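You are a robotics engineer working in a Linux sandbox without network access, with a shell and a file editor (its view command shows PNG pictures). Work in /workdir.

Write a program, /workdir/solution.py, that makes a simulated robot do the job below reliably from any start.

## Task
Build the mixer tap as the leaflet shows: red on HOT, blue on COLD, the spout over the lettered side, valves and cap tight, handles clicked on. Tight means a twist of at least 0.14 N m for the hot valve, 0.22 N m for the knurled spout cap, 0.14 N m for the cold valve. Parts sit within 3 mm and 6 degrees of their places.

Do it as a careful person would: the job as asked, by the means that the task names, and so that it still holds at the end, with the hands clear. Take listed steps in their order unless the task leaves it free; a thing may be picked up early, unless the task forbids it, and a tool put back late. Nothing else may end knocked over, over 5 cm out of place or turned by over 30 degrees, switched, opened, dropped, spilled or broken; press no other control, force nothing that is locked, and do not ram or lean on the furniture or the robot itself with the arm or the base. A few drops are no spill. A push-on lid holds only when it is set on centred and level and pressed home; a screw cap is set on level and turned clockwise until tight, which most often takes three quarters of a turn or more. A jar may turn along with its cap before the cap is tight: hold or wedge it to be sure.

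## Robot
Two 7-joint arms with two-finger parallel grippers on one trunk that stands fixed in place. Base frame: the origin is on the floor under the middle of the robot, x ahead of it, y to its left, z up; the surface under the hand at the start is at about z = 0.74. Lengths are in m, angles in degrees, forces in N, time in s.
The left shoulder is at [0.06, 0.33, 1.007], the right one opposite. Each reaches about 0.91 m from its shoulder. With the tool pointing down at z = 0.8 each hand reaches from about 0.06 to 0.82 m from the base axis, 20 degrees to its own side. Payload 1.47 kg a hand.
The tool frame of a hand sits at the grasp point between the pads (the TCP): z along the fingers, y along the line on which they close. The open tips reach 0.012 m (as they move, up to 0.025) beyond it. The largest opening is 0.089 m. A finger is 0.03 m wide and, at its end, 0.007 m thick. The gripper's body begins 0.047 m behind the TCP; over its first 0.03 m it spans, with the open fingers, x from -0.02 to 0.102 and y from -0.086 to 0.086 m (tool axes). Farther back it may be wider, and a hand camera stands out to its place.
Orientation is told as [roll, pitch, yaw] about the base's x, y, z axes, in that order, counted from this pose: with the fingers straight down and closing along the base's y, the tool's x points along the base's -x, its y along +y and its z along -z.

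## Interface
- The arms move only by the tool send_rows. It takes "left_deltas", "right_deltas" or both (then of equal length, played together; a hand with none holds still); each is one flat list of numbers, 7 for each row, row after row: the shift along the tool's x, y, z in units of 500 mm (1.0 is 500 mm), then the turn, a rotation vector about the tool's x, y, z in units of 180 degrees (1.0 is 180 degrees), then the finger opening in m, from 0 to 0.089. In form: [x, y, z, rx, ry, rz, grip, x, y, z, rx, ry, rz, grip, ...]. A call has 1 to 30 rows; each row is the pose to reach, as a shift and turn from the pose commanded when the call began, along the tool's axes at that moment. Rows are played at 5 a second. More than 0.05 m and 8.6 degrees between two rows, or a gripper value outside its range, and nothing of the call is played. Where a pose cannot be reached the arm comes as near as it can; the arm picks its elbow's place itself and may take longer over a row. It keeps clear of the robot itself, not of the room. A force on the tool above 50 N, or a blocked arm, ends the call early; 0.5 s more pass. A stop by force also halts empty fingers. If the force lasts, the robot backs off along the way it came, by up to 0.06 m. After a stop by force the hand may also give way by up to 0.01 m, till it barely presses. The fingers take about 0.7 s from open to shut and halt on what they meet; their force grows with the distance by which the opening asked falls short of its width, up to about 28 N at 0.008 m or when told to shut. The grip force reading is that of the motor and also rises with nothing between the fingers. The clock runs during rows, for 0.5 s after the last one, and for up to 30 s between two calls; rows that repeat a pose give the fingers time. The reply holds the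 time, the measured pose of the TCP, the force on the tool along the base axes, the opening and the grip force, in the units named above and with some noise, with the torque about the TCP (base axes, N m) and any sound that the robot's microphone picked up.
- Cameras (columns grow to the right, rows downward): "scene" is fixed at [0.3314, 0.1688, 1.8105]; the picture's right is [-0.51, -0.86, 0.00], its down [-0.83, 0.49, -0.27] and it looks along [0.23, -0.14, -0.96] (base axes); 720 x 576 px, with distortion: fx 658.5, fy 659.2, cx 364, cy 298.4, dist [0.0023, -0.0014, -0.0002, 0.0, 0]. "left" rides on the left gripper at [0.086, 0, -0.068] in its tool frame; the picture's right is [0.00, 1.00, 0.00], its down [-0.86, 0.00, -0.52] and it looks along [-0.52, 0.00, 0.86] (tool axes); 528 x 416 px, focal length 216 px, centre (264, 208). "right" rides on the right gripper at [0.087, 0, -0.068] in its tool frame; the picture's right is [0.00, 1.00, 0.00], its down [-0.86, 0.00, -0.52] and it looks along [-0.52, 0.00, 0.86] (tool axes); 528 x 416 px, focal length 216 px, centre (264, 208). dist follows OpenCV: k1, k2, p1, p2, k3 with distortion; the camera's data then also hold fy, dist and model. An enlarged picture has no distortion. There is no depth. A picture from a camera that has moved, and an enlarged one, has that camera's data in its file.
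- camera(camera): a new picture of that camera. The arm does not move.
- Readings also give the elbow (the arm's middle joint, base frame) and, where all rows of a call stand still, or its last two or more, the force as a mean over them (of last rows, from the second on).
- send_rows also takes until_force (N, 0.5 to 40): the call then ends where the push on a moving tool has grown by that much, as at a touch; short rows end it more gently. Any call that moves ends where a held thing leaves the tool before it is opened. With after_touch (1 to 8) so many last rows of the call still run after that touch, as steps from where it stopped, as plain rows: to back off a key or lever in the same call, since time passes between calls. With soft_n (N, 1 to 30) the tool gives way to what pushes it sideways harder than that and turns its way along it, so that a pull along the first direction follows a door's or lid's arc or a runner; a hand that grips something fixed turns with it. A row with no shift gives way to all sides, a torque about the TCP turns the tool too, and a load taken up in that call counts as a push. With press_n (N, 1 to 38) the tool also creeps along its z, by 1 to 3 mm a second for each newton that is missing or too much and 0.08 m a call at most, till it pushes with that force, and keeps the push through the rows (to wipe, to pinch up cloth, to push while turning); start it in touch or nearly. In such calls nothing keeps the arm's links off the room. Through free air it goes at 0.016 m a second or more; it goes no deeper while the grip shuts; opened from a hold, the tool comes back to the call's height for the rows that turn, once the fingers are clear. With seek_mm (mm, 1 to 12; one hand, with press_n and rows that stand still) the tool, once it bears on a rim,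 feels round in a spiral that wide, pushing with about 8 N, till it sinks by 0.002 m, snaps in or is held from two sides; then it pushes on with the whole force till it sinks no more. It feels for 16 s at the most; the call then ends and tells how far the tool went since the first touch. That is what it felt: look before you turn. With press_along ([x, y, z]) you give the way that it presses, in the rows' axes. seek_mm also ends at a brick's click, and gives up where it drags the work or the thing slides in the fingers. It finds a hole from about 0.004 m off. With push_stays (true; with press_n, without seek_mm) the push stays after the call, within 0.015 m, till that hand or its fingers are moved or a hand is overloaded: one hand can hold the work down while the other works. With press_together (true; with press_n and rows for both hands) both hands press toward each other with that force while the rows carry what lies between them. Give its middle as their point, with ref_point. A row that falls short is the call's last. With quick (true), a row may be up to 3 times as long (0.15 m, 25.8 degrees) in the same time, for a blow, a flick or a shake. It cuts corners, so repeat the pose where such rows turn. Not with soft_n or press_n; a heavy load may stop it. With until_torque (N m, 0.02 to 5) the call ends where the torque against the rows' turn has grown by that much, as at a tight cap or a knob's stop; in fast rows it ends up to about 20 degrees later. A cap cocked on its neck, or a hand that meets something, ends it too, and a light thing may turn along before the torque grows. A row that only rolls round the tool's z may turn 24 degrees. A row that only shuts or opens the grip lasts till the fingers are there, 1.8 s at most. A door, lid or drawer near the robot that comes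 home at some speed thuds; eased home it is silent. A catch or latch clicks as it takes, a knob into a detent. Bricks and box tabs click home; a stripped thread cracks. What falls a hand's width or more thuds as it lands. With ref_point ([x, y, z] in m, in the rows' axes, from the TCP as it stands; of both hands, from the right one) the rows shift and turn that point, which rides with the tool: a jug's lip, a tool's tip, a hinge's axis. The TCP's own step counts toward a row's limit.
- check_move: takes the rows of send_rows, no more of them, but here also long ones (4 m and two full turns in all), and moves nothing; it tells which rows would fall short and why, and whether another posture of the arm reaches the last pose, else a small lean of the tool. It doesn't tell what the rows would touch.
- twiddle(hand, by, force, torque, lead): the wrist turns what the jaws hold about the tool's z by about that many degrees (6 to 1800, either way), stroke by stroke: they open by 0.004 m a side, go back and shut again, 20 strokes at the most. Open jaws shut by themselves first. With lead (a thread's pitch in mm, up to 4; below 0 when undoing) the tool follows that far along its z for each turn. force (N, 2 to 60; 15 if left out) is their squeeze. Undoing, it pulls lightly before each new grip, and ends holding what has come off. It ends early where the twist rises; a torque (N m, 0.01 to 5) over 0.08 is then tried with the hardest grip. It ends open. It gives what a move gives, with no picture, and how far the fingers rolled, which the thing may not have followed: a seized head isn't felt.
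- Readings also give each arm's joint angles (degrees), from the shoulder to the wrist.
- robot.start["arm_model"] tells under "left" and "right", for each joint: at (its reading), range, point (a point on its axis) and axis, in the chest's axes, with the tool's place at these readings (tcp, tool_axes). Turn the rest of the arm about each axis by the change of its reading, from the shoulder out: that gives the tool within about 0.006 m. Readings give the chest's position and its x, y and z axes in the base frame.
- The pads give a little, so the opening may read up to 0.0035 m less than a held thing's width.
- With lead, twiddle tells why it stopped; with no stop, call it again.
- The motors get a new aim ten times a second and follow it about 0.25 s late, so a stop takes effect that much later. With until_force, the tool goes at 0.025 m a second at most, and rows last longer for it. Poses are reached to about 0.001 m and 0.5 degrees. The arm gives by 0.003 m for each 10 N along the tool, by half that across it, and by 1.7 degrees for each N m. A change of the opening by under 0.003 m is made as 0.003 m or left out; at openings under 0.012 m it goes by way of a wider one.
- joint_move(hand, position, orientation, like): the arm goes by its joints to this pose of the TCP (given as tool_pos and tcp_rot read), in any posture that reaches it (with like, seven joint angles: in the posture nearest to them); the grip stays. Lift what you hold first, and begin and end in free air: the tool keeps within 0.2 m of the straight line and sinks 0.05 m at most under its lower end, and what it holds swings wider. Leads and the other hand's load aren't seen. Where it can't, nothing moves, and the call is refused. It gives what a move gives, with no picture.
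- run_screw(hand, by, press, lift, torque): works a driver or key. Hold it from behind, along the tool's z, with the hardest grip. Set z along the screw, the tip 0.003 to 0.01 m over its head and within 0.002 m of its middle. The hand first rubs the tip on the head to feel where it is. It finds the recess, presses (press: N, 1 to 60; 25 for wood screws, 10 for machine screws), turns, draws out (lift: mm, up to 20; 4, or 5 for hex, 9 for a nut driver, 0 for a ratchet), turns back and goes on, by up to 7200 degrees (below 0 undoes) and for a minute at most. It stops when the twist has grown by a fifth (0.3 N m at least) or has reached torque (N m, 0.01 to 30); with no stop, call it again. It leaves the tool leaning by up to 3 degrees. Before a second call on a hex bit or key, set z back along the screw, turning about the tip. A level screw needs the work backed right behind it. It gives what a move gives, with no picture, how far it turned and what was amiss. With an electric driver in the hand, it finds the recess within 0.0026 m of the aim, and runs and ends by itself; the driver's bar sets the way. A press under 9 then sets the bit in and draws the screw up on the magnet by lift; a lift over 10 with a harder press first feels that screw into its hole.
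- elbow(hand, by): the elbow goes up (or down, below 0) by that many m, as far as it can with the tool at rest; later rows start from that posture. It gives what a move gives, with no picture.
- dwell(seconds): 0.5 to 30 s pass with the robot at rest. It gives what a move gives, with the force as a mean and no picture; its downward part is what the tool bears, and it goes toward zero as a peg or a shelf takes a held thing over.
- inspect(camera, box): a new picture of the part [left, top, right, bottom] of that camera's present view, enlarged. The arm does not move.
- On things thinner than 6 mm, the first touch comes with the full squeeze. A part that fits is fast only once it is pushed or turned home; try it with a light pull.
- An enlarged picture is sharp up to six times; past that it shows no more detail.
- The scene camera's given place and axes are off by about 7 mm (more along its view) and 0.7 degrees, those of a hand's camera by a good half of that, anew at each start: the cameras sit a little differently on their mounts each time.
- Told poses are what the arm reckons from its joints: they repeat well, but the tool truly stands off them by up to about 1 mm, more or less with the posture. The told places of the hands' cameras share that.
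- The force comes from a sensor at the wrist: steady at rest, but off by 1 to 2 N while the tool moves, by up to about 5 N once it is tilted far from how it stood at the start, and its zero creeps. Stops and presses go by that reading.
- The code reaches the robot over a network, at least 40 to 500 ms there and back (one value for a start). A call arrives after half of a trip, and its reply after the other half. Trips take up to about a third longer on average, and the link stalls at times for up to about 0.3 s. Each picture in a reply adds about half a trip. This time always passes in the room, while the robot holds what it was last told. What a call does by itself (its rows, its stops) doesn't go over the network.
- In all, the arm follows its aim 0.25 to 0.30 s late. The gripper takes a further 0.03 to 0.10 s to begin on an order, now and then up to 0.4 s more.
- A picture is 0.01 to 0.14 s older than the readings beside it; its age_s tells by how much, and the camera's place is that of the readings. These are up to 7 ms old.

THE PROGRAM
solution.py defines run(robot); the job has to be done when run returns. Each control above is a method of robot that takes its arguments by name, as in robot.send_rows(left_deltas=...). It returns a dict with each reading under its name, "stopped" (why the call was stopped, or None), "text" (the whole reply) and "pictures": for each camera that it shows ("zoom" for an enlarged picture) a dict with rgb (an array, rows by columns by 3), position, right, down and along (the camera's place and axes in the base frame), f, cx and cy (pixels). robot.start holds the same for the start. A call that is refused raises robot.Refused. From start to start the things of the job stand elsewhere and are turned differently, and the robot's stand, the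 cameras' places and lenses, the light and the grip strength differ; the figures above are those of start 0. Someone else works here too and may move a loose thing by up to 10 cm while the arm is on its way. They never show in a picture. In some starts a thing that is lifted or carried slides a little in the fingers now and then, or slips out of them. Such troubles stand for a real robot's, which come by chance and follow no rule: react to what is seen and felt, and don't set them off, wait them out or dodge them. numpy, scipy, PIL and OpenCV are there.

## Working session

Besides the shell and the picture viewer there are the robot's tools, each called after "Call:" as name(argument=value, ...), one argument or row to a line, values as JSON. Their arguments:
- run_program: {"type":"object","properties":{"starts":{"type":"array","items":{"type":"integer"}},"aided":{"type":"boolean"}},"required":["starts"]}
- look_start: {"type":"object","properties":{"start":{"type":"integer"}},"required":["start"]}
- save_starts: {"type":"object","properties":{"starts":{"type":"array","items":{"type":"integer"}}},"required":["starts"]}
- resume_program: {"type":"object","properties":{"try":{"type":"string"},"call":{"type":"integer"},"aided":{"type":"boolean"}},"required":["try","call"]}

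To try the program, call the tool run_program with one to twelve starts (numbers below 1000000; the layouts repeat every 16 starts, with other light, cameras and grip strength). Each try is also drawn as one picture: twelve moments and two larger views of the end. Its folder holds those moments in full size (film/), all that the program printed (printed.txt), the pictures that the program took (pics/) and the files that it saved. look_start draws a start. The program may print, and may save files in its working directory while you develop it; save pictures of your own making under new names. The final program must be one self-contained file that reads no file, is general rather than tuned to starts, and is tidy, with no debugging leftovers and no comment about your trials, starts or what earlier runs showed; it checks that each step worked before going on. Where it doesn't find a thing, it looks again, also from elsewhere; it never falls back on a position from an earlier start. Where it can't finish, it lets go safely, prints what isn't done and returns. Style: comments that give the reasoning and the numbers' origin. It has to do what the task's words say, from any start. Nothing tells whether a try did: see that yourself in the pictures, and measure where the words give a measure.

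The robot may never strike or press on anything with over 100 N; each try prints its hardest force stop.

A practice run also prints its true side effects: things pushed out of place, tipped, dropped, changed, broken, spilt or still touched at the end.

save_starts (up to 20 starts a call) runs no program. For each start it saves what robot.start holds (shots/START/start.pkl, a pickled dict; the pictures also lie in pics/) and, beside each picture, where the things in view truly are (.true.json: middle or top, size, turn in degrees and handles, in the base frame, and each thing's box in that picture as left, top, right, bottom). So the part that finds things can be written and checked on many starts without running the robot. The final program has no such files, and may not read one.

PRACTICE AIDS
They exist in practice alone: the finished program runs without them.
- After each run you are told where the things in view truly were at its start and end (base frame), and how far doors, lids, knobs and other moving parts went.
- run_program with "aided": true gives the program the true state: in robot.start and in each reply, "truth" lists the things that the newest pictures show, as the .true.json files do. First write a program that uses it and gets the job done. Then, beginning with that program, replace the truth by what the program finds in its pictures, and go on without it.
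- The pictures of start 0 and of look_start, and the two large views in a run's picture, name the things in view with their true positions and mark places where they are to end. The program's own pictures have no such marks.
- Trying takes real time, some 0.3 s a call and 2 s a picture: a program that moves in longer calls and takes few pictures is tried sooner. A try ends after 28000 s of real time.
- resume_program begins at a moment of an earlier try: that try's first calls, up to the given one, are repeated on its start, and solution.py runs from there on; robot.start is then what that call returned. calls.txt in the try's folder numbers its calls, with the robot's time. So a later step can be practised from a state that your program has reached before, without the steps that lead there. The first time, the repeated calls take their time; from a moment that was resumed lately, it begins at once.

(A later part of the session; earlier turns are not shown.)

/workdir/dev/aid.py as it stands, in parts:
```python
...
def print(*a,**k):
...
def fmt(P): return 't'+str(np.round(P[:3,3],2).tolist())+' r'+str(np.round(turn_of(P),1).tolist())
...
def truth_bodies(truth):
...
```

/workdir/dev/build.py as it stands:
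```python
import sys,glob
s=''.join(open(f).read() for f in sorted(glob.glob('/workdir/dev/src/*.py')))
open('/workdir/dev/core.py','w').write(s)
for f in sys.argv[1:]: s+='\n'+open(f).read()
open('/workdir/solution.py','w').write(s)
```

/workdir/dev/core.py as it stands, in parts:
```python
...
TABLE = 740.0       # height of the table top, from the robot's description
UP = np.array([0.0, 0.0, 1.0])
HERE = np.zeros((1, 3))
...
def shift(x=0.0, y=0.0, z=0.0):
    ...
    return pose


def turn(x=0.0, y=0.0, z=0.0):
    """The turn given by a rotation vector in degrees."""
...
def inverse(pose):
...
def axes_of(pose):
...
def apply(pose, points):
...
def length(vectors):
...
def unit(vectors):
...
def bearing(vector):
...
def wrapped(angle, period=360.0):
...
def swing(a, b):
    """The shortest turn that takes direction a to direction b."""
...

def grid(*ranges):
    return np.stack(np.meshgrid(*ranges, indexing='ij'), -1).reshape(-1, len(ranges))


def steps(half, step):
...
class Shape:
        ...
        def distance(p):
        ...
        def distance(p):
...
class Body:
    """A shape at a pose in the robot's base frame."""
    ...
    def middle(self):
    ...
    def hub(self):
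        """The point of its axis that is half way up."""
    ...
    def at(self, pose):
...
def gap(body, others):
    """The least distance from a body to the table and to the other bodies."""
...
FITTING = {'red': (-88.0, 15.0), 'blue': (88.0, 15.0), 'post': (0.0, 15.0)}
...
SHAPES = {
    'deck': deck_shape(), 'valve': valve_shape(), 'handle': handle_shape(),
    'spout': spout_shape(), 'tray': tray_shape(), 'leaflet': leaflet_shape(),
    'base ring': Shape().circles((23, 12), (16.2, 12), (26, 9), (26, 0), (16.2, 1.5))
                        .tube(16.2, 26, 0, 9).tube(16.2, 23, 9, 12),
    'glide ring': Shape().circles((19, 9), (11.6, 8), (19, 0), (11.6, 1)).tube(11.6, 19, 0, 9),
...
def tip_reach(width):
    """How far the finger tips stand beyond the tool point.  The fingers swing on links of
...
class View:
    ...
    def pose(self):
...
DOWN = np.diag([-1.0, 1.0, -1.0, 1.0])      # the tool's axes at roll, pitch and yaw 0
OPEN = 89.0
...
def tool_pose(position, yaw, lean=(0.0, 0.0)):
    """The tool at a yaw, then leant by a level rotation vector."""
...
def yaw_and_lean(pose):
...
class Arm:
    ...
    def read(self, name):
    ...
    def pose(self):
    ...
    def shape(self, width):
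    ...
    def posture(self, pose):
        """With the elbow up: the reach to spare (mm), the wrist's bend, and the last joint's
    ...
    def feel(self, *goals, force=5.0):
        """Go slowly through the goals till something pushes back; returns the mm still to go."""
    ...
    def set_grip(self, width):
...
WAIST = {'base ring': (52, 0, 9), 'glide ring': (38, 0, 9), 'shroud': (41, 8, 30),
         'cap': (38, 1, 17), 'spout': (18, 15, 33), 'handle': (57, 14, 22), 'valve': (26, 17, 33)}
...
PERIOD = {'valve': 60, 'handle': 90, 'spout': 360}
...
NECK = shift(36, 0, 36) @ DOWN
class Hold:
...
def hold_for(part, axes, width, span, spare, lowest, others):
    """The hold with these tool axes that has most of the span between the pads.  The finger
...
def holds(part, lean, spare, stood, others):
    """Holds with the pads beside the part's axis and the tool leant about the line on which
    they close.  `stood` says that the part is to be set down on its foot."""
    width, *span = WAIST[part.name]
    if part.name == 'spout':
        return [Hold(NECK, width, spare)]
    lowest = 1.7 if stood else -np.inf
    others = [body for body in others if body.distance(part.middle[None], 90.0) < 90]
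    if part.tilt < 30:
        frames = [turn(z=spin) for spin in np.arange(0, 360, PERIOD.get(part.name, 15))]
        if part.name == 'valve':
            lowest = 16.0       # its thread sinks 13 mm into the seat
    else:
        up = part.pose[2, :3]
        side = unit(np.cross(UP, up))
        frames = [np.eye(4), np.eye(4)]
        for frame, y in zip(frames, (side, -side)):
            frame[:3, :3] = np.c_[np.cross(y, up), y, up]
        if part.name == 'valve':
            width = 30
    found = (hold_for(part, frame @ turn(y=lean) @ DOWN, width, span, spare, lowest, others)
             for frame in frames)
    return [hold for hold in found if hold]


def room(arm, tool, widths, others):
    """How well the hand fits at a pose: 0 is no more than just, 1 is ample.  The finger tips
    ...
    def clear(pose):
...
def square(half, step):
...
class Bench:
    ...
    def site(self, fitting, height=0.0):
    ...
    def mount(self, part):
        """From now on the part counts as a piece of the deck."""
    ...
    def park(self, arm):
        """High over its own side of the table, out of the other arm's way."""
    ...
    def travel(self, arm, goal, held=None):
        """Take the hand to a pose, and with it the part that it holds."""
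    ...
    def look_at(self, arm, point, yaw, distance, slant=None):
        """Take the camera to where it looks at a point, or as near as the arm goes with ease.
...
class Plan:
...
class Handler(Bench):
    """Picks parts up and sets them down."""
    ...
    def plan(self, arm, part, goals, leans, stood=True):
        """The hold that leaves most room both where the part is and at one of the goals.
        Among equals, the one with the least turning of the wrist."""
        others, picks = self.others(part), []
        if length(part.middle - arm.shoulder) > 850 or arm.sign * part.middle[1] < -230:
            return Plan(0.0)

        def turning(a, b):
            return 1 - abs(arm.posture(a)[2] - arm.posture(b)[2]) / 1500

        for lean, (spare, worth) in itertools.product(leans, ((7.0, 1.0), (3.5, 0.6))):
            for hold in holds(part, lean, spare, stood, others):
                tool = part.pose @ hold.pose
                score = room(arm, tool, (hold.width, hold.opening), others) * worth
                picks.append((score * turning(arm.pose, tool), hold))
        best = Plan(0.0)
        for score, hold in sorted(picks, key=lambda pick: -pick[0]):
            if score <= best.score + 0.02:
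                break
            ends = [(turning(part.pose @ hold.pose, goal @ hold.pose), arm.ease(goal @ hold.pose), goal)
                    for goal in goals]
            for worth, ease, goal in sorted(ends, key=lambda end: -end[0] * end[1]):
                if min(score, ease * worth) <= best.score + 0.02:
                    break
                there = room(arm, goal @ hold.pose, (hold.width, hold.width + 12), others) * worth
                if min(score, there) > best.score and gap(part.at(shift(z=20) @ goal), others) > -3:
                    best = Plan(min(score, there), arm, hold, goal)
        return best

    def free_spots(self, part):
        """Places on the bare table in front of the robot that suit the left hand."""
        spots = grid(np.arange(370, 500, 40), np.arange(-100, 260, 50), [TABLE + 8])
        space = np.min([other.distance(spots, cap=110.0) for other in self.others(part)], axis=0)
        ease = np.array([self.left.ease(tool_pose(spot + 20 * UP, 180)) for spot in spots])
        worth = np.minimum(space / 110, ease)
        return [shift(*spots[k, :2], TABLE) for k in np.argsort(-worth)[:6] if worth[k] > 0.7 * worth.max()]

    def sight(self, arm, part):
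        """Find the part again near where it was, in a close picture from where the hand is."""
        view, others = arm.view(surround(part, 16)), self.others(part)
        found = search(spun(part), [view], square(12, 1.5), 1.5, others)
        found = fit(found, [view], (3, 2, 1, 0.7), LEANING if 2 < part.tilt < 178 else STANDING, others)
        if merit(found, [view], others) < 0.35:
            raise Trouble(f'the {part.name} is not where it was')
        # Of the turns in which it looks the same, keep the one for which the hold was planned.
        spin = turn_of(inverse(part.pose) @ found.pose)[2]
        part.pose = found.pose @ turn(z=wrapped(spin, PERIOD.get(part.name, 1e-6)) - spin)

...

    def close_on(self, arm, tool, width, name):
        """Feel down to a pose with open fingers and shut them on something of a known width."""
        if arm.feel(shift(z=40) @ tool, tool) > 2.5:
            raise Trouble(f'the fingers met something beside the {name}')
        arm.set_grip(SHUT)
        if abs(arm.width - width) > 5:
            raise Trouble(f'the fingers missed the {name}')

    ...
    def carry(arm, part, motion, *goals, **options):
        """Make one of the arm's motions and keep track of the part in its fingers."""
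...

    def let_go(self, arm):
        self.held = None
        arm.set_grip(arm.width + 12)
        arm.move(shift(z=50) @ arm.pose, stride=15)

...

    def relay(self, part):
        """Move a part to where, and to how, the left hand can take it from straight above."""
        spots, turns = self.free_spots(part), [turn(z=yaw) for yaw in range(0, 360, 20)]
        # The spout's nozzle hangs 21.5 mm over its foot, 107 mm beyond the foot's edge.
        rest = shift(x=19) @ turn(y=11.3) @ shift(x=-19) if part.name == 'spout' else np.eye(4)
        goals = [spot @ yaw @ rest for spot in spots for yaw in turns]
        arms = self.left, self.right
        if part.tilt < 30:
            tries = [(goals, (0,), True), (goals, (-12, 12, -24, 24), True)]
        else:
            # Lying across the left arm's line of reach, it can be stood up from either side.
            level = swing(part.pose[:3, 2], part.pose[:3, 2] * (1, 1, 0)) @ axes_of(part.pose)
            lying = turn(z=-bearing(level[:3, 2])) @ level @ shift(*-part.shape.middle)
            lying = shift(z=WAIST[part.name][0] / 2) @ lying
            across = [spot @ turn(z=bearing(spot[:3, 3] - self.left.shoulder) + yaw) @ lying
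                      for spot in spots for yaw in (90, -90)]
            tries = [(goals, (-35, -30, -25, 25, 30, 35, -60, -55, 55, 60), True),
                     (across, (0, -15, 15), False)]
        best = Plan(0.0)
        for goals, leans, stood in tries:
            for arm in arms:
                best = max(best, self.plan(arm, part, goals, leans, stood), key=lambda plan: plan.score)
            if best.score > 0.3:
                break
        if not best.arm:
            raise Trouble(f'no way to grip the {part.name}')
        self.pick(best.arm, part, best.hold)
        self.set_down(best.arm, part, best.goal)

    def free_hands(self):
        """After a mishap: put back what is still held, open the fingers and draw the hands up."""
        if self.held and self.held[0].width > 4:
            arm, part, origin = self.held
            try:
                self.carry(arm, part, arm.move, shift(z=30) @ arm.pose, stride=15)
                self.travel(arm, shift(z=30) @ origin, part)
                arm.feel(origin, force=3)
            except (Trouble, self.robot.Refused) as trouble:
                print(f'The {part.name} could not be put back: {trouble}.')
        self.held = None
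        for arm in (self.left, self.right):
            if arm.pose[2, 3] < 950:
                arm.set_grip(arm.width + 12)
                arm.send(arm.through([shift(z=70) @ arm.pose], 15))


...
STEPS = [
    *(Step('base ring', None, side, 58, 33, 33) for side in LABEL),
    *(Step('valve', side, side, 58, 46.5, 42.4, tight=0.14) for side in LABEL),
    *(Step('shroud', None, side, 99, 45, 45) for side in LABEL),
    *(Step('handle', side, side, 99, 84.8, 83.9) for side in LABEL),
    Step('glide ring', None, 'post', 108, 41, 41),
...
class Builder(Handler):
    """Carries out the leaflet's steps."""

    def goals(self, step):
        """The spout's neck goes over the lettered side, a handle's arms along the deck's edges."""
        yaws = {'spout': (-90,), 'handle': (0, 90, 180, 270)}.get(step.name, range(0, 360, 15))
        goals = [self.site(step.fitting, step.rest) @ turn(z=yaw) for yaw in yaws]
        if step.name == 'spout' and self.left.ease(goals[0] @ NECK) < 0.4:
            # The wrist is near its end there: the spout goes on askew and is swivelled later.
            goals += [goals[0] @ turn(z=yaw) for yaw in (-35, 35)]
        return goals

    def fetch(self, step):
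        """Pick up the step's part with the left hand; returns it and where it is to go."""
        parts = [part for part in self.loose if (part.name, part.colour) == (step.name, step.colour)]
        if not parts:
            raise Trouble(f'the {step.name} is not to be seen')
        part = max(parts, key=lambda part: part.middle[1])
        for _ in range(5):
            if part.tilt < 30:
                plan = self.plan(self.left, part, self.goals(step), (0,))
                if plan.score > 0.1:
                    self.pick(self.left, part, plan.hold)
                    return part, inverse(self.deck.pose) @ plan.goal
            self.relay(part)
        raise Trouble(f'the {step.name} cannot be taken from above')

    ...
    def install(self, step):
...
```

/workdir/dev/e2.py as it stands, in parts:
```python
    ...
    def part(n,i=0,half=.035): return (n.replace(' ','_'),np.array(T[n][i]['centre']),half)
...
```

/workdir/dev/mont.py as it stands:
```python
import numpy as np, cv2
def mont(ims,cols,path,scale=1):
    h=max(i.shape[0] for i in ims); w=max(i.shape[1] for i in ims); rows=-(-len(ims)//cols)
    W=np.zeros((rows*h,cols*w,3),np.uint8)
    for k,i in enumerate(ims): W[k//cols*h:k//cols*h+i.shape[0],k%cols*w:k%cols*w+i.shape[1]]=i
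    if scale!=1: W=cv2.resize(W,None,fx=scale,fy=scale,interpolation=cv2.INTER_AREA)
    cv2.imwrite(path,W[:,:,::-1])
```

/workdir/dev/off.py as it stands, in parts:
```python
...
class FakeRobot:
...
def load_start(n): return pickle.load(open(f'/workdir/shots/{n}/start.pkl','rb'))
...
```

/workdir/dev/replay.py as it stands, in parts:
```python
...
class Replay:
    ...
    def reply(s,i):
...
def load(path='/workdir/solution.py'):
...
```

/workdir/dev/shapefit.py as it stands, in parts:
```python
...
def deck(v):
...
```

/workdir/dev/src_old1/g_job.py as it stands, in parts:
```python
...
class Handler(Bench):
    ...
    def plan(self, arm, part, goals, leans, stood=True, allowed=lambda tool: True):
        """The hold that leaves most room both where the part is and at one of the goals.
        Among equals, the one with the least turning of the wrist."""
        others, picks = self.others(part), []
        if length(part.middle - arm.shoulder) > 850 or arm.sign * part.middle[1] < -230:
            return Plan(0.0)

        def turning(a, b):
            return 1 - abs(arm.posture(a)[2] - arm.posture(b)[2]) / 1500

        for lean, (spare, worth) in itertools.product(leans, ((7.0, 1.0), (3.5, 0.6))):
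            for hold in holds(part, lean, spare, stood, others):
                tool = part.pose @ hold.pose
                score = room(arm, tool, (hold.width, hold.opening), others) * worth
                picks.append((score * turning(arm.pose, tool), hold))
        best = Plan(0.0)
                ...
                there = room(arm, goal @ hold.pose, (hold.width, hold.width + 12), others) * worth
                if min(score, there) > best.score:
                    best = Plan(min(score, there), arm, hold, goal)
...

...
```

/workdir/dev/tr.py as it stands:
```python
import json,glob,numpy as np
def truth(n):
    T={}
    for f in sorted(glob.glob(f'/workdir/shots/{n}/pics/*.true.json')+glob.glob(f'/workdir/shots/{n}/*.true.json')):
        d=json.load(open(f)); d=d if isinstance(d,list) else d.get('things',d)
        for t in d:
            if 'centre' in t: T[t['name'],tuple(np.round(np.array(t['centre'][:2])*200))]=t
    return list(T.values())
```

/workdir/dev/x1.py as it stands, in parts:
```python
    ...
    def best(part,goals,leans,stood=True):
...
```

View /workdir/pics/a.png

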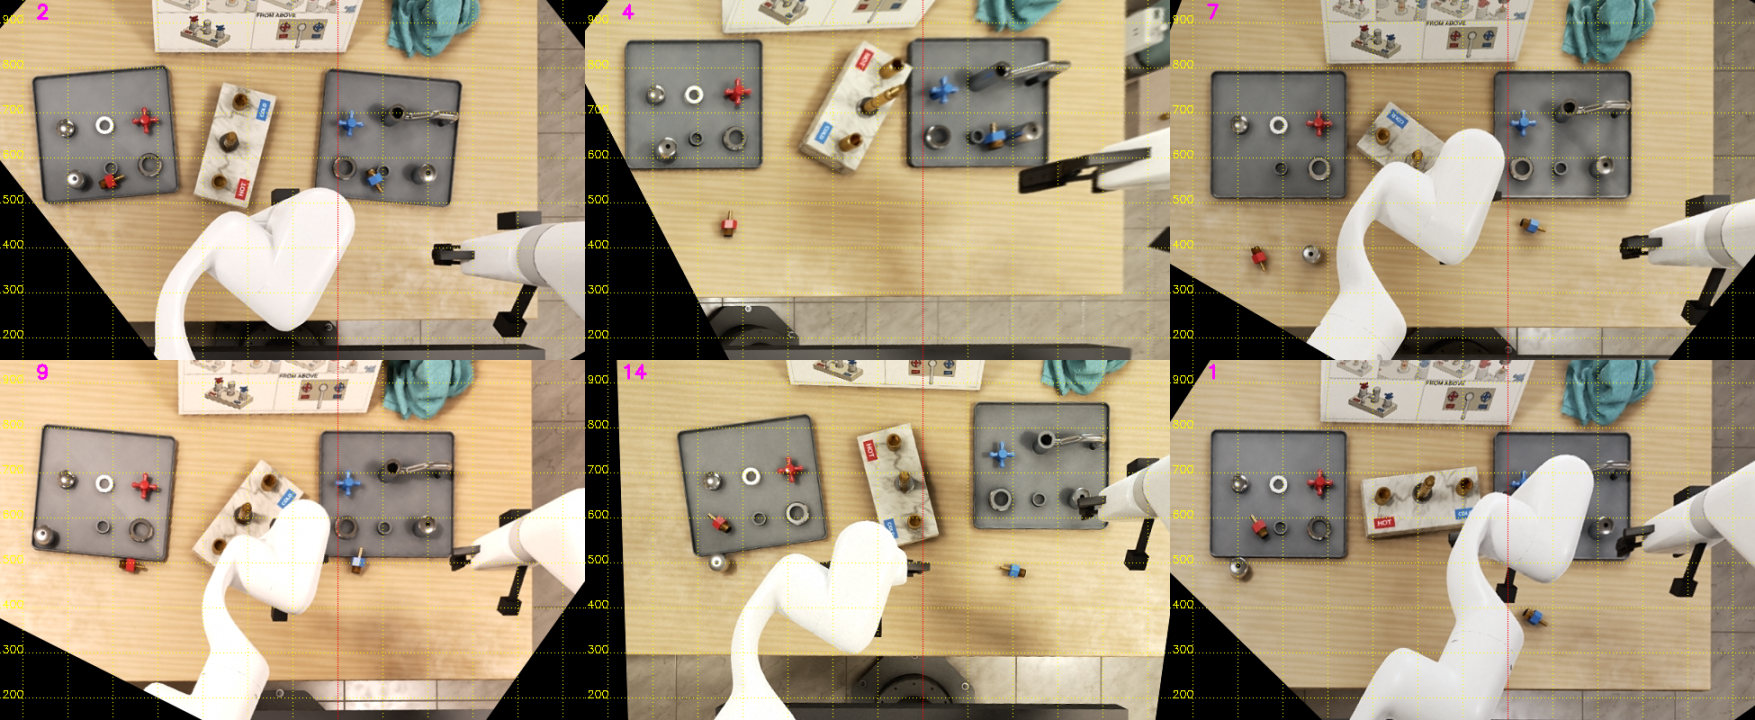

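```bash
cd /workdir; grep -A12 "==== spout" runs/012_start4/log.txt | cut -c1-200; grep survey runs/012_start4/log.txt | cut -c1-600; cd dev; python3 - <<'EOF'
from off import *
from tr import truth
exec(open('/workdir/dev/aid.py').read().split('def truth_bodies')[1].join(['def truth_bodies','']).split('def run')[0])
for n in range(16):
    TB=truth_bodies(truth(n)); L=np.array([60,330]); R=np.array([60,-330])
    d=[b for b in TB if b.name=='deck'][0]; s=[b for b in TB if b.name=='spout'][0]
    print(n,len(TB),'deck',d.pose[:2,3].round(),round(bearing(d.pose[:3,0])),[round(length(apply(d.pose,(*f,0))[:2]-L)) for f in FITTING.values()],'spout',round(length((s.pose@NECK)[:2,3]-R)),round(bearing(s.pose[:3,0])),'far',max([(round(min(length(b.hub[:2]-L),length(b.hub[:2]-R))),b.name) for b in TB if b.name in WAIST and b.name!='spout']))
EOF
```

```text
==== spout on the post #86 t=141.0
plan left spout None 0 0.0 
plan left spout None 0 0.0 
plan right spout None 0 0.18 (18, 7.0, [-0.0, 0.0], [450.0, -50.0])
plan left spout None -12 0.0 
plan right spout None -12 0.18 (18, 7.0, [-0.0, 0.0], [450.0, -50.0])
   sight #90 spout t[0.61, 0.46, -0.0] r[0.0, -0.0, 0.1] 0.7  
#91 {'until_force': 5.0} t=153.4 p=[750.5, -147.7, 780.5] r=[-0.1, 0.0, -90.1] F=[-0.3, 0.3, -0.2] T=[-0.04, -0.04, 0.0] w=32.4 gf=0.1 
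#92 grip 0 t=154.6 p=[750.6, -146.9, 780.8] r=[0.2, -0.4, -90.1] F=[-0.7, 0.9, 0.4] T=[0.04, -0.07, 0.0] w=17.6 gf=28.2 
   in_hand #95 spout t[0.34, 0.23, 0.07] r[-0.0, 0.1, -0.0] 0.7  
#96 {'until_force': 3} t=161.1 p=[482.4, -77.4, 772.6] r=[0.1, 10.8, -40.2] F=[-0.3, -0.2, -2.1] T=[0.03, -0.02, 0.0] w=17.6 gf=27.7 stopped in row 6 (right hand): the force on the tool changed
plan left spout None 0 0.0 
plan left spout None 0 0.0 
survey #74 leaf[866,230,871] tray[704,512,747] tray[704,-111,747] coll[630,508,749] coll[630,-105,749] peg[750,-226,755] glid[725,513,749] valv[444,437,753]90 spou[750,-110,777] hand[725,423,758] hand[725,-20,758] shro[630,-190,762] cap[725,599,756] valv[629,-136,758]90 base[630,-20,750] base[631,423,750] shro[601,580,762]
0 13 deck [596.  82.] -5 [503, 670, 586] spout 617 -82 far (608, 'handle')
1 13 deck [634. 200.] -83 [580, 637, 603] spout 665 -90 far (688, 'handle')
2 13 deck [615. 229.] -15 [478, 653, 566] spout 640 -96 far (676, 'handle')
3 13 deck [633. 215.] 177 [674, 500, 587] spout 582 -92 far (605, 'cap')
4 13 deck [688. 168.] 151 [731, 560, 645] spout 714 -90 far (733, 'handle')
5 13 deck [624. 162.] -178 [677, 512, 593] spout 610 -98 far (637, 'cap')
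6 12 deck [692. 200.] -107 [674, 658, 660] spout 665 -90 far (688, 'handle')
7 13 deck [597. 205.] 53 [507, 580, 538] spout 665 -90 far (688, 'handle')
8 13 deck [553.  89.] 17 [477, 607, 539] spout 596 -90 far (602, 'handle')
9 13 deck [581. 195.] -38 [466, 625, 544] spout 653 -91 far (676, 'handle')
10 13 deck [635. 104.] 8 [535, 689, 611] spout 645 -90 far (649, 'handle')
11 13 deck [656. 234.] -158 [688, 539, 612] spout 665 -90 far (688, 'handle')
12 15 deck [609. 167.] -175 [660, 498, 578] spout 605 -90 far (621, 'handle')
13 14 deck [594. 152.] -95 [564, 604, 577] spout 605 -90 far (621, 'handle')
14 14 deck [655.  56.] -165 [734, 601, 665] spout 691 -90 far (684, 'handle')
15 14 deck [577.  58.] 4 [503, 654, 576] spout 591 -90 far (587, 'handle')
```

```bash
cd /workdir/dev; cp -r src src_old2; python3 - <<'EOF'
import re
def sub(f,a,b):
    s=open(f).read(); assert s.count(a)==1,(f,a,s.count(a)); open(f,'w').write(s.replace(a,b))
sub('src/e_plan.py','''    if part.tilt < 30:
        frames = [turn(z=spin) for spin in np.arange(0, 360, PERIOD.get(part.name, 15))]
        if part.name == 'valve':
            lowest = 16.0       # its thread sinks 13 mm into the seat
    else:
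        up = part.pose[2, :3]
        side = unit(np.cross(UP, up))
        frames = [np.eye(4), np.eye(4)]
        for frame, y in zip(frames, (side, -side)):
            frame[:3, :3] = np.c_[np.cross(y, up), y, up]
        if part.name == 'valve':
            width = 30
    found = (hold_for(part, frame @ turn(y=lean) @ DOWN, width, span, spare, lowest, others)
             for frame in frames)
    return [hold for hold in found if hold]
''','''    if part.tilt < 30:
        frames = [turn(z=spin) for spin in np.arange(0, 360, PERIOD.get(part.name, 15))]
        ways = [(frame, width, span) for frame in frames]
        if part.name == 'valve':
            lowest = 16.0       # its thread sinks 13 mm into the seat
    else:
        up = part.pose[2, :3]
        if part.name == 'valve':
            width = 30          # it lies on a flat, so the pads meet two corners
        ways = [(frame_of(sign * np.cross(UP, up), up), width, span) for sign in (1, -1)]
        if not stood:
            # Hemmed in at its sides, it may still be taken by its two ends.
            ends = part.shape.middle[2]
            ways += [(frame_of(sign * UP, up), 2 * ends, (ends, ends)) for sign in (1, -1)]
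    found = (hold_for(part, frame @ turn(y=lean) @ DOWN, width, span, spare, lowest, others)
             for frame, width, span in ways)
    return [hold for hold in found if hold]
''')
sub('src/a_geometry.py','''def grid(*ranges):''','''def frame_of(y, z):
    """Axes with y along a direction, and z as near to another as may be."""
    x, axes = unit(np.cross(y, z)), np.eye(4)
    axes[:3, :3] = np.c_[x, unit(y), np.cross(x, unit(y))]
    return axes


def grid(*ranges):''')
s=open('src/g_job.py').read()
a=s.index('    def free_spots'); b=s.index('    def sight')
s=s[:a]+'''    def berths(self, part, ways):
        """The part's poses on the best places of the bare table in front of the robot, lying
        each of these ways.  The table's edge may be as far out as x = 300."""
        others = self.others(part)
        spots = grid(np.arange(370, 500, 40), np.arange(-100, 260, 50), [TABLE])
        space = np.min([other.distance(spots + 8 * UP, cap=110.0) for other in others], axis=0)
        ease = np.array([self.left.ease(tool_pose(spot + 28 * UP, 180)) for spot in spots])
        worth, poses = np.minimum(space / 110, ease), []
        for k in np.argsort(-worth)[:6]:
            for way in ways:
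                pose = shift(*spots[k]) @ turn(z=bearing(spots[k] - self.left.shoulder)) @ way
                skin = part.at(pose).skin()
                if (worth[k] > 0.7 * worth.max() and skin[:, 0].min() > 330
                        and min(other.distance(skin).min() for other in others) > 15):
                    poses.append(pose)
        return poses

'''+s[b:]
a=s.index('    def relay'); b=s.index('        best = Plan(0.0)\n        for goals, leans, stood')
s=s[:a]+'''    def relay(self, part):
        """Move a part to where, and to how, the left hand can take it from straight above."""
        ways = [turn(z=yaw) for yaw in range(0, 360, 20)]
        if part.name == 'spout':
            # It tips onto its nozzle, which hangs 21.5 mm high and 107 mm beyond the foot's edge.
            # The left wrist is at ease unless the neck points away from the shoulder.
            ways = [way @ shift(x=-17) @ turn(y=11.3) @ shift(x=-19) for way in ways[4:15]]
        goals = self.berths(part, ways)
        if part.tilt < 30:
            tries = [(goals, (0,), True), (goals, (-12, 12, -24, 24), True)]
        else:
            # Lying across the left arm's line of reach, it can be stood up from either side.
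            level = swing(part.pose[:3, 2], part.pose[:3, 2] * (1, 1, 0)) @ axes_of(part.pose)
            lying = turn(z=-bearing(level[:3, 2])) @ level @ shift(*-part.shape.middle)
            lying = shift(z=WAIST[part.name][0] / 2) @ lying
            tries = [(goals, (-35, -30, -25, 25, 30, 35, -60, -55, 55, 60), True),
                     (self.berths(part, [turn(z=90) @ lying, turn(z=-90) @ lying]), (0, -15, 15), False)]
'''+s[b:]
s=s.replace("            for arm in arms:\n","            for arm in (self.left, self.right):\n")
s=s.replace("if min(score, there) > best.score and gap(part.at(shift(z=20) @ goal), others) > -3:","if min(score, there) > best.score:")
open('src/g_job.py','w').write(s)
sub('src/h_steps.py','''    def fetch(self, step):''','''    def draw_deck(self):
        """If a fitting is too far out for an upright hand, which reaches 709 mm at the height of
        the work, draw the deck in by its post: no more than 42 mm, as things may move by 50."""
        arm, others = self.left, self.others(self.deck)

        def farthest(move):
            sites = np.array([self.site(fitting)[:3, 3] for fitting in FITTING])
            return length((sites + move - arm.shoulder)[:, :2]).max()

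        moves = [move for move in square(42, 3) if length(move) <= 42 - self.drawn]
        moves.sort(key=lambda move: max(farthest(move), 690) + 0.05 * length(move))
        if farthest(HERE) < 698 or not moves:
            return
        move = next((move for move in moves if all(
            gap(self.deck.at(shift(*(share * move + 3 * UP)) @ self.deck.pose), others) > 2.9
            for share in (0.5, 1.2))), 0 * UP)
        if length(move) < 5:
            return
        # The fingers close along the way, so that one of them pushes the post ahead of it.
        grips = [tool_pose(self.site('post', 45 + tip_reach(22))[:3, 3], bearing(move) + side)
                 for side in (90, -90)]
        grip = max(grips, key=lambda grip: room(arm, grip, (36,), self.others()))
        arm.grip = 44.0
        self.travel(arm, shift(z=75) @ grip)
        self.close_on(arm, grip, 22, 'post', drop=75)
        self.drawn += length(move)
        self.carry(arm, self.deck, arm.move, shift(*move) @ arm.pose, stride=4)
        self.let_go(arm, 80)

    def fetch(self, step):''')
sub('src/h_steps.py','''    """Carries out the leaflet's steps."""
''','''    """Carries out the leaflet's steps."""

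    drawn = 0.0     # how far the deck has been moved
''')
sub('src/g_job.py','''    def close_on(self, arm, tool, width, name):
        """Feel down to a pose with open fingers and shut them on something of a known width."""
        if arm.feel(shift(z=40) @ tool, tool) > 2.5:''','''    def close_on(self, arm, tool, width, name, drop=40):
        """Feel down to a pose with open fingers and shut them on something of a known width."""
        if arm.feel(shift(z=drop) @ tool, tool) > 2.5:''')
sub('src/g_job.py','''    def let_go(self, arm):
        self.held = None
        arm.set_grip(arm.width + 12)
        arm.move(shift(z=50) @ arm.pose, stride=15)''','''    def let_go(self, arm, rise=50):
        self.held = None
        arm.set_grip(arm.width + 12)
        arm.move(shift(z=rise) @ arm.pose, stride=15)''')
EOF
cat > dry.py <<'EOF'
# dry.py n n n : kinematic dry run of the whole job from the true layout (no physics, no vision)
from off import *
import core
from tr import truth
exec(open('/workdir/dev/aid.py').read().split('def truth_bodies')[1].join(['def truth_bodies','']).split('def run')[0])
V=len(sys.argv)>1 and sys.argv[1]=='-v'
def setpose(arm,pose):
    arm.reply=dict(arm.reply); arm.reply[arm.side+'_tool_pos']=pose[:3,3]/1000
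    arm.reply[arm.side+'_tcp_rot']=Rotation.from_matrix((pose@DOWN)[:3,:3]).as_euler('xyz',degrees=True)
    arm.reply[arm.side+'_joint angles']=[0]*7
W=[0]; OUT=[]; ROWS=[0]
def send(arm,poses,grips=None,**o):
    e=min(arm.ease(p) for p in poses); ROWS[0]+=len(poses)+3
    if e<-0.06: OUT.append(f'!ease{e:.2f}')
    setpose(arm,poses[-1]); arm.reply[arm.side+'_gripper_width']=max(arm.grip,W[0] if arm.grip==0 else 0)/1000
    if 'until_torque' in o: arm.reply[arm.side+'_torque']=[0,0,0]; return 'stop'
    arm.reply[arm.side+'_torque']=[0,0,1. if arm.grip==0 else 0]; arm.heard='snap'
Arm.send=send; Arm.untwist=setpose; Arm.view=lambda *a:None; Arm.push=lambda s,*a:None
core.LOG=lambda *a:None
_co=Handler.close_on
def co(s,arm,tool,width,*a,**k): W[0]=width; return _co(s,arm,tool,width,*a,**k)
Handler.close_on=co
for k in ('sight','in_hand','see_deck'): setattr(Builder,k,lambda *a,**k:None)
def look_on(s,step,part):
    place=s.site(step.fitting,step.home); part.pose=place@turn(z=bearing((inverse(place)@part.pose)[:3,0])); return inverse(place)@part.pose
Builder.look_on=look_on
_plan=Handler.plan; LAST={}
def plan(s,arm,part,goals,leans,*a,**k):
    r=_plan(s,arm,part,goals,leans,*a,**k)
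    if r.arm: LAST[id(r.hold)]=r
    if V: print('  plan',arm.side,part.name,len(goals),leans[0],round(r.score,2))
    return r
Handler.plan=plan
_pick=Handler.pick
def pick(s,arm,part,hold):
    OUT.append(f"{arm.side[0].upper()}{LAST[id(hold)].score*10:.0f}"+(f"/{length(yaw_and_lean(part.pose@hold.pose)[1]):.0f}" if length(yaw_and_lean(part.pose@hold.pose)[1])>3 else '')+('e' if hold.width>54 and part.name=='valve' else '')+('n' if hold.spare<5 else ''))
    return _pick(s,arm,part,hold)
Handler.pick=pick
def world(n):
    B=Builder(FakeRobot(load_start(n))); TB=[]
    for b in truth_bodies(truth(n)):
        if all(b.name!=o.name or length(b.middle-o.middle)>15 for o in TB): TB.append(b)
    B.deck=[b for b in TB if b.name=='deck'][0]
    B.fixtures=[b for b in TB if b.name=='leaflet']+[b for b in TB if b.name=='tray']
    B.loose=[b for b in TB if b.name in WAIST]
    for t in B.fixtures[1:]:
        P=shift(*t.pose[:3,3])@turn(z=wrapped(bearing(t.pose[:3,0]),180)); 
        P=shift(*t.pose[:3,3])@turn(z=wrapped(bearing(t.pose[:3,0]),90))
        B.holders.append(Body(SHAPES['collar'],P@shift(-74,-4 if P[1,3]>0 else 6,4),'collar'))
    B.holders+=[Body(SHAPES['peg'],b.pose@shift(x=116),'peg') for b in B.loose if b.name=='spout']
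    return B
if __name__=='__main__':
  for n in [int(a) for a in sys.argv[1:] if a.isdigit()]:
    B=world(n); t=time.time(); OUT.clear(); ROWS[0]=0
    try: B.park(B.right); B.look_at(B.left,B.deck.middle,270,270); B.draw_deck(); OUT.append(f'drawn{B.drawn:.0f}')
    except Trouble as e: OUT.append(f'<{e}>')
    for step in STEPS:
        OUT.append('|'+step.name[:2])
        try: B.install(step)
        except Trouble as e:
            OUT.append(f'<{e}>'); B.held=None
            parts=[p for p in B.loose if (p.name,p.colour)==(step.name,step.colour)]
            if parts: p=max(parts,key=lambda p:p.middle[1]); p.pose=B.site(step.fitting,step.home)@turn(z=-90); B.mount(p)
            B.left.grip=OPEN; B.left.send([shift(z=100)@B.left.pose])
    print(n,f'{time.time()-t:.0f}s {ROWS[0]/5:.0f}s',' '.join(OUT),flush=True)
EOF
python3 build.py; python3 - <<'EOF'
import sys; sys.argv=['x']
from dry import *
import glob
for f in glob.glob('/workdir/runs/012*/notes.pkl'):
    N=pickle.load(open(f,'rb'))[0]; n=int(f.split('start')[1].split('/')[0]); B=world(n)
    print(n,[p[:2,3].round().tolist() for a,b,p in N['holders']],[b.pose[:2,3].round().tolist() for b in B.holders],[(round(bearing(b.pose[:3,0]))) for b in B.fixtures],[round(bearing(p[:3,0])) for a,b,p in N['fixtures']])
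EOF
```

```text
2 [[571.0, 500.0], [560.0, -98.0], [668.0, -231.0]] [[667.0, -231.0]] [-96] [1, 95, 84]
7 [[581.0, -107.0], [580.0, 507.0], [701.0, -228.0]] [[700.0, -228.0]] [-90] [1, 90, 90]
9 [[575.0, 516.0], [571.0, -114.0], [688.0, -236.0]] [[688.0, -234.0]] [-91] [0, 84, 89]
4 [[630.0, 508.0], [630.0, -105.0], [750.0, -226.0]] [[750.0, -228.0]] [-90] [1, 90, 90]
```

```bash
cd /workdir/dev; python3 - <<'EOF'
from tr import truth
for t in truth(2):
    if 'tray' in t['name'] or 'leaf' in t['name']: print({k:v for k,v in t.items() if k!='box'})
import pickle
for n in (0,2,3): print([(a,p[:2,3].round().tolist()) for a,b,p in pickle.load(open(f'lay{n}.pkl','rb')) if a in('tray','collar')])
for n in range(16): print(n,[(t['name'][:6],t['centre'][:2],t.get('yaw')) for t in truth(n) if 'tray' in t['name'] or 'leaf' in t['name']])
EOF
```

```text
{'name': 'second tap tray', 'centre': [0.634, -0.111, 0.753], 'size': [0.3, 0.28, 0.026], 'yaw': -96.0, 'tilt': 0, 'foot_top_z': [0.74, 0.766]}
[('tray', [618.0, 409.0]), ('tray', [621.0, -209.0]), ('collar', [543.0, 410.0]), ('collar', [546.0, -214.0])]
[('tray', [645.0, 510.0]), ('tray', [635.0, -113.0]), ('collar', [571.0, 499.0]), ('collar', [562.0, -101.0])]
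[('tray', [603.0, 463.0]), ('tray', [582.0, -163.0]), ('collar', [529.0, 458.0]), ('collar', [508.0, -155.0])]
0 [('second', [0.621, -0.209], -82.0)]
1 [('second', [0.655, -0.112], -90.0)]
2 [('second', [0.634, -0.111], -96.0)]
3 [('second', [0.583, -0.164], -92.0)]
4 [('second', [0.705, -0.112], -90.0)]
5 [('second', [0.626, -0.219], -98.0)]
6 []
7 [('second', [0.655, -0.112], -90.0)]
8 [('second', [0.605, -0.212], -90.0)]
9 [('second', [0.645, -0.117], -91.0)]
10 [('second', [0.655, -0.212], -90.0)]
11 [('second', [0.655, -0.112], -90.0)]
12 [('first ', [0.598, 0.46], -89.0), ('second', [0.605, -0.162], -90.0), ('mixer ', [0.866, 0.202], -91.0)]
13 [('second', [0.605, -0.162], -90.0), ('first ', [0.605, 0.462], -90.0)]
14 [('second', [0.705, -0.262], -90.0), ('first ', [0.659, 0.379], -82.0)]
15 [('second', [0.605, -0.262], -90.0), ('first ', [0.605, 0.362], -90.0)]
```

```bash
cd /workdir/dev; python3 - <<'EOF'
s=open('dry.py').read()
a=s.index("    B.fixtures=[b for"); b=s.index("    B.holders+=[Body(SHAPES['peg']")
s=s[:a]+'''    B.loose=[b for b in TB if b.name in WAIST]
    g=lambda k,c=None:[b for b in B.loose if b.name==k and b.colour==c][0]
    T=[shift(*g('glide ring').pose[:2,3],TABLE)@turn(z=bearing(g('cap').hub-g('handle','red').hub)-90)@shift(-21),
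       shift(*g('spout').pose[:2,3],TABLE)@turn(z=bearing(g('spout').pose[:3,0])+90)@shift(-46,-2)]
    B.fixtures=[Body(SHAPES['leaflet'],shift(max(T[0][0,3],T[1][0,3])+160,(T[0][1,3]+T[1][1,3])/2+30,TABLE),'leaflet')]+[Body(SHAPES['tray'],P@turn(z=90),'tray') for P in T]
    for P in T: B.holders.append(Body(SHAPES['collar'],P@shift(-74,-4 if P[1,3]>0 else 6,4),'collar'))
'''+s[b:]
open('dry.py','w').write(s)
EOF
(python3 dry.py 0 1 2 3 4 5 6 7 > /tmp/a.txt 2>&1 &  python3 dry.py 8 9 10 11 12 13 14 15 > /tmp/b.txt 2>&1; wait); cat /tmp/a.txt /tmp/b.txt | cut -c1-400
```

```text
0 8s 449s !ease-0.07 drawn0 |ba L5 |ba L10 |va L7/15 L3/35 L8 |va R7/15e L4/25 L8 |sh L7 |sh R4 L7 |ha L10 |ha R4 L7 |gl L10 |sp R7 R8/11 R8/11 R8/11 R8/11 <the spout cannot be taken from above> |ca L10
1 5s 403s drawn0 |ba L7 |ba L10 |va L4/25 L10 |va L4/35 L9 |sh L7 |sh R4 L7 |ha L10 |ha L3 |gl L10 |sp R7 R8/11 R8/11 R8/11 R8/11 <the spout cannot be taken from above> |ca L10
2 8s 413s drawn0 |ba L7 |ba L10 |va L8/15e L4/25 L9 |va L9 L5/25 L9 |sh L8 |sh L3 |ha L10 |ha L6 |gl L10 |sp R7 R8/11 R8/11 R8/11 R8/11 <the spout cannot be taken from above> |ca L10
3 14s 429s drawn0 |ba L5 |ba L8 |va L9/15 R10/15 L10/15e L10/15e L10/15e <the valve cannot be taken from above> |va L10/20e R6/35 L6 |sh L7 |sh R5 L7 |ha L9 |ha L10 |gl L10 |sp R9 R10/11 R10/11 R10/11 R10/11 <the spout cannot be taken from above> |ca L10
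4 8s 425s drawn41 |ba L7 |ba L9 |va L5/25 L6 |va R9/15e L5/35 L10 |sh L9 |sh R5 L8 |ha L5 |ha R8/12 L8 |gl L8 |sp R2 R8/11 R8/11 R8/11 R8/11 <the spout cannot be taken from above> |ca L1 <no free way for the left arm> !ease-0.18
5 5s 414s drawn0 |ba L7 |ba L9 |va L4/35 L9 |va L8/55 L9 |sh L4 |sh R6 L7 |ha L8 |ha R7 L7 |gl L10 |sp R8 R10/11 R10/11 R10/11 R10/11 <the spout cannot be taken from above> |ca L10
6 7s 361s drawn0 |ba L6 |ba L10 |va L8/20e R4/35 <no free way for the right arm> |va L5/25 L9 |sh L10 |sh R4 L7 |ha L9 |ha L3 |gl L10 |sp R7 R8/11 R8/11 R8/11 R8/11 <the spout cannot be taken from above> |ca L10
7 6s 434s drawn0 |ba L7 |ba L10 |va L3/35 !ease-0.60 !ease-0.60 L8 |va L4/35 L9 |sh L10/24 L9 |sh R4 L7 |ha L10 |ha L3 |gl L10 |sp R7 R8/11 R8/11 R8/11 R8/11 <the spout cannot be taken from above> |ca L10
8 9s 451s !ease-0.21 drawn0 |ba L5 |ba L10 |va L9/15e L3/35 L8 |va L10/15e L3/35 L8 |sh L6 |sh R10/12 L6 |ha L10 |ha R10/12 L6 |gl L10 |sp R6 R8/11 R8/11 R8/11 R8/11 <the spout cannot be taken from above> |ca L10
9 7s 432s drawn0 |ba L7 |ba L10 |va L5/15e L4/25 L9 |va L9/20e L5/25 L9 |sh L9 |sh R4 L7 |ha L10 |ha L5 |gl L10 |sp R7 R8/11 R8/11 R8/11 R8/11 <the spout cannot be taken from above> |ca L10
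10 7s 431s !ease-0.49 drawn0 |ba L4 |ba L8 |va L9/15e L4/25 L9 |va L4/25 L6 |sh L7 |sh R7 L7 |ha L9 |ha R7 L5 |gl L10 |sp R8 R10/11 R10/11 R10/11 R10/11 <the spout cannot be taken from above> |ca L10
11 6s 414s drawn0 |ba L7 |ba L10 |va L5/60 L7 |va L4/35 L9 |sh L10/24 L7 |sh R4 L7 |ha L6 |ha L3 |gl L10 |sp R7 R8/11 R8/11 R8/11 R8/11 <the spout cannot be taken from above> |ca L10
12 9s 362s drawn0 |ba L5 |ba L8 |va L9/15e R5/35 L7 |va L3/25 <no free way for the left arm> |sh L4 |sh R10/12 L6 |ha L10 |ha L7 |gl L10 |sp R6 R8/11 R8/11 R8/11 R8/11 <the spout cannot be taken from above> |ca L10
13 8s 444s !ease-0.39 drawn0 |ba L5 |ba L10 |va L9/15e L3/35 L8 |va L9/19e L3/35 L8 |sh L10/24 L6 |sh R10/12 L6 |ha L10 |ha L7 |gl L10 |sp R6 R7/11 R7/11 R7/11 R7/11 <the spout cannot be taken from above> |ca L10
14 7s 423s !ease-0.52 drawn42 |ba L7 |ba R5 L10 |va L6/35 L6 |va L6/35 L10 |sh L5 |sh R6 L10 |ha L4 |ha R6 L10 |gl L10 |sp R7 L5/11 |ca L10
15 6s 457s !ease-0.19 drawn0 |ba L5 |ba L9 |va L3/35 L8 |va R7/15e L3/35 L8 |sh L9/24 L8 |sh R4 L7 |ha L10 |ha R4 L7 |gl L10 |sp R7 R8/11 R8/11 R8/11 R8/11 <the spout cannot be taken from above> |ca L10
```

```bash
cd /workdir/dev; cat > d1.py <<'EOF'
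import sys
from dry import *
B=world(2); step=STEPS[9]; B.park(B.right); B.park(B.left)
part=[b for b in B.loose if b.name=='spout'][0]
B.relay(part); print(fmt(part.pose))
arm=B.left; others=B.others(part)
for nm,tool in [('pick',part.pose@NECK)]+[('goal',g@NECK) for g in B.goals(step)]:
    print(nm,np.round(arm.posture(tool),1),arm.ease(tool),[round(gap(Body(arm.shape(w),tool),others),1) for w in (18,32)],room(arm,tool,(18,32),others),tool[:3,3].round())
EOF
python3 d1.py
```

```text
t[423.72 -82.89 743.72] r[-11.1    7.4  112.22]
pick [258.5  19.  -34.2] -0.14961768501396353 [np.float64(4.5), np.float64(5.0)] -0.14961768501396353 [407. -44. 772.]
goal [157.8  47.8  87.4] 1.0 [np.float64(11.8), np.float64(15.4)] 1.0 [610. 209. 826.]
```

```bash
cd /workdir/dev; python3 - <<'EOF'
def sub(f,a,b):
    s=open(f).read(); assert s.count(a)==1,(f,a,s.count(a)); open(f,'w').write(s.replace(a,b))
sub('src/g_job.py','''            # The left wrist is at ease unless the neck points away from the shoulder.
            ways = [way @ shift(x=-17) @ turn(y=11.3) @ shift(x=-19) for way in ways[4:15]]
        goals = self.berths(part, ways)
''','''            ways = [way @ shift(x=-17) @ turn(y=11.3) @ shift(x=-19) for way in ways]
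        goals = [goal for goal in self.berths(part, ways)
                 if part.name != 'spout' or self.left.ease(goal @ NECK) > 0.4]
''')
EOF
python3 build.py; cat > d2.py <<'EOF'
import sys
from dry import *
_route=core.route
def route(arm,goal,others,held=None):
    try: return _route(arm,goal,others,held)
    except Trouble:
        print(arm.side,[ (p[:3,3].round().tolist(),round(yaw_and_lean(p)[0]),yaw_and_lean(p)[1].round().tolist()) for p in (arm.pose,goal)])
        print([np.round(arm.posture(p)).astype(int).tolist() for p in arm.way(arm.pose,goal)])
        raise
core.route=route
for n,k in ((6,2),(12,3),(3,2)):
    B=world(n); B.park(B.right); B.park(B.left); OUT.clear()
    try:
        for s in STEPS[:k+1]: B.install(s)
    except Trouble as e: print(n,e,OUT)
part=[b for b in B.loose if b.name=='valve' and b.colour=='red'][0]; print(fmt(part.pose),part.tilt)
EOF
python3 d2.py
```

```text
right [([510.0, -520.0, 1000.0], 157, [0.0, 0.0]), ([368.0, -101.0, 821.0], 36, [20.0, -28.0])]
[[185, 67, 7], [197, 65, 14], [210, 63, 21], [223, 61, 28], [236, 59, 35], [248, 57, 42], [261, 55, 49], [274, 54, 56], [286, 52, 63], [298, 50, 70], [311, 48, 77], [323, 46, 84], [335, 44, 91], [346, 42, 98], [358, 39, 105], [369, 37, 112], [380, 35, 120], [391, 32, 127], [401, 30, 134], [411, 27, 142], [421, 24, 149], [429, 21, 158], [438, 18, 167], [445, 15, 178], [452, 12, -169], [458, 9, -149], [462, 7, -119], [466, 8, -82], [469, 10, -52], [470, 13, -32], [470, 17, -19], [469, 21, -8], [467, 25, 0]]
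6 no free way for the right arm ['L6', 'L10', 'L8/20e', 'R4/35']
left [([698.0, 160.0, 877.0], -91, [0.0, 0.0]), ([408.0, -157.0, 821.0], 112, [23.0, 9.0])]
[[59, 66, 99], [64, 66, 94], [69, 66, 89], [73, 66, 84], [76, 67, 79], [78, 67, 75], [79, 68, 70], [80, 68, 65], [80, 69, 60], [79, 71, 55], [78, 72, 50], [76, 73, 45], [73, 75, 39], [69, 76, 34], [64, 78, 29], [59, 80, 23], [53, 82, 18], [46, 84, 12], [39, 87, 7], [31, 90, 1], [23, 93, -5], [14, 97, -11]]
12 no free way for the left arm ['L5', 'L8', 'L10/15e', 'R5/35', 'L7', 'L3/25']
3 the valve cannot be taken from above ['L5', 'L8', 'L9/15e', 'L10/15e', 'L10/15e', 'L10/15e', 'L10/15e']
t[505.29  73.46 753.  ] r[ 87.26 -25.92 -25.92] 90.0
```

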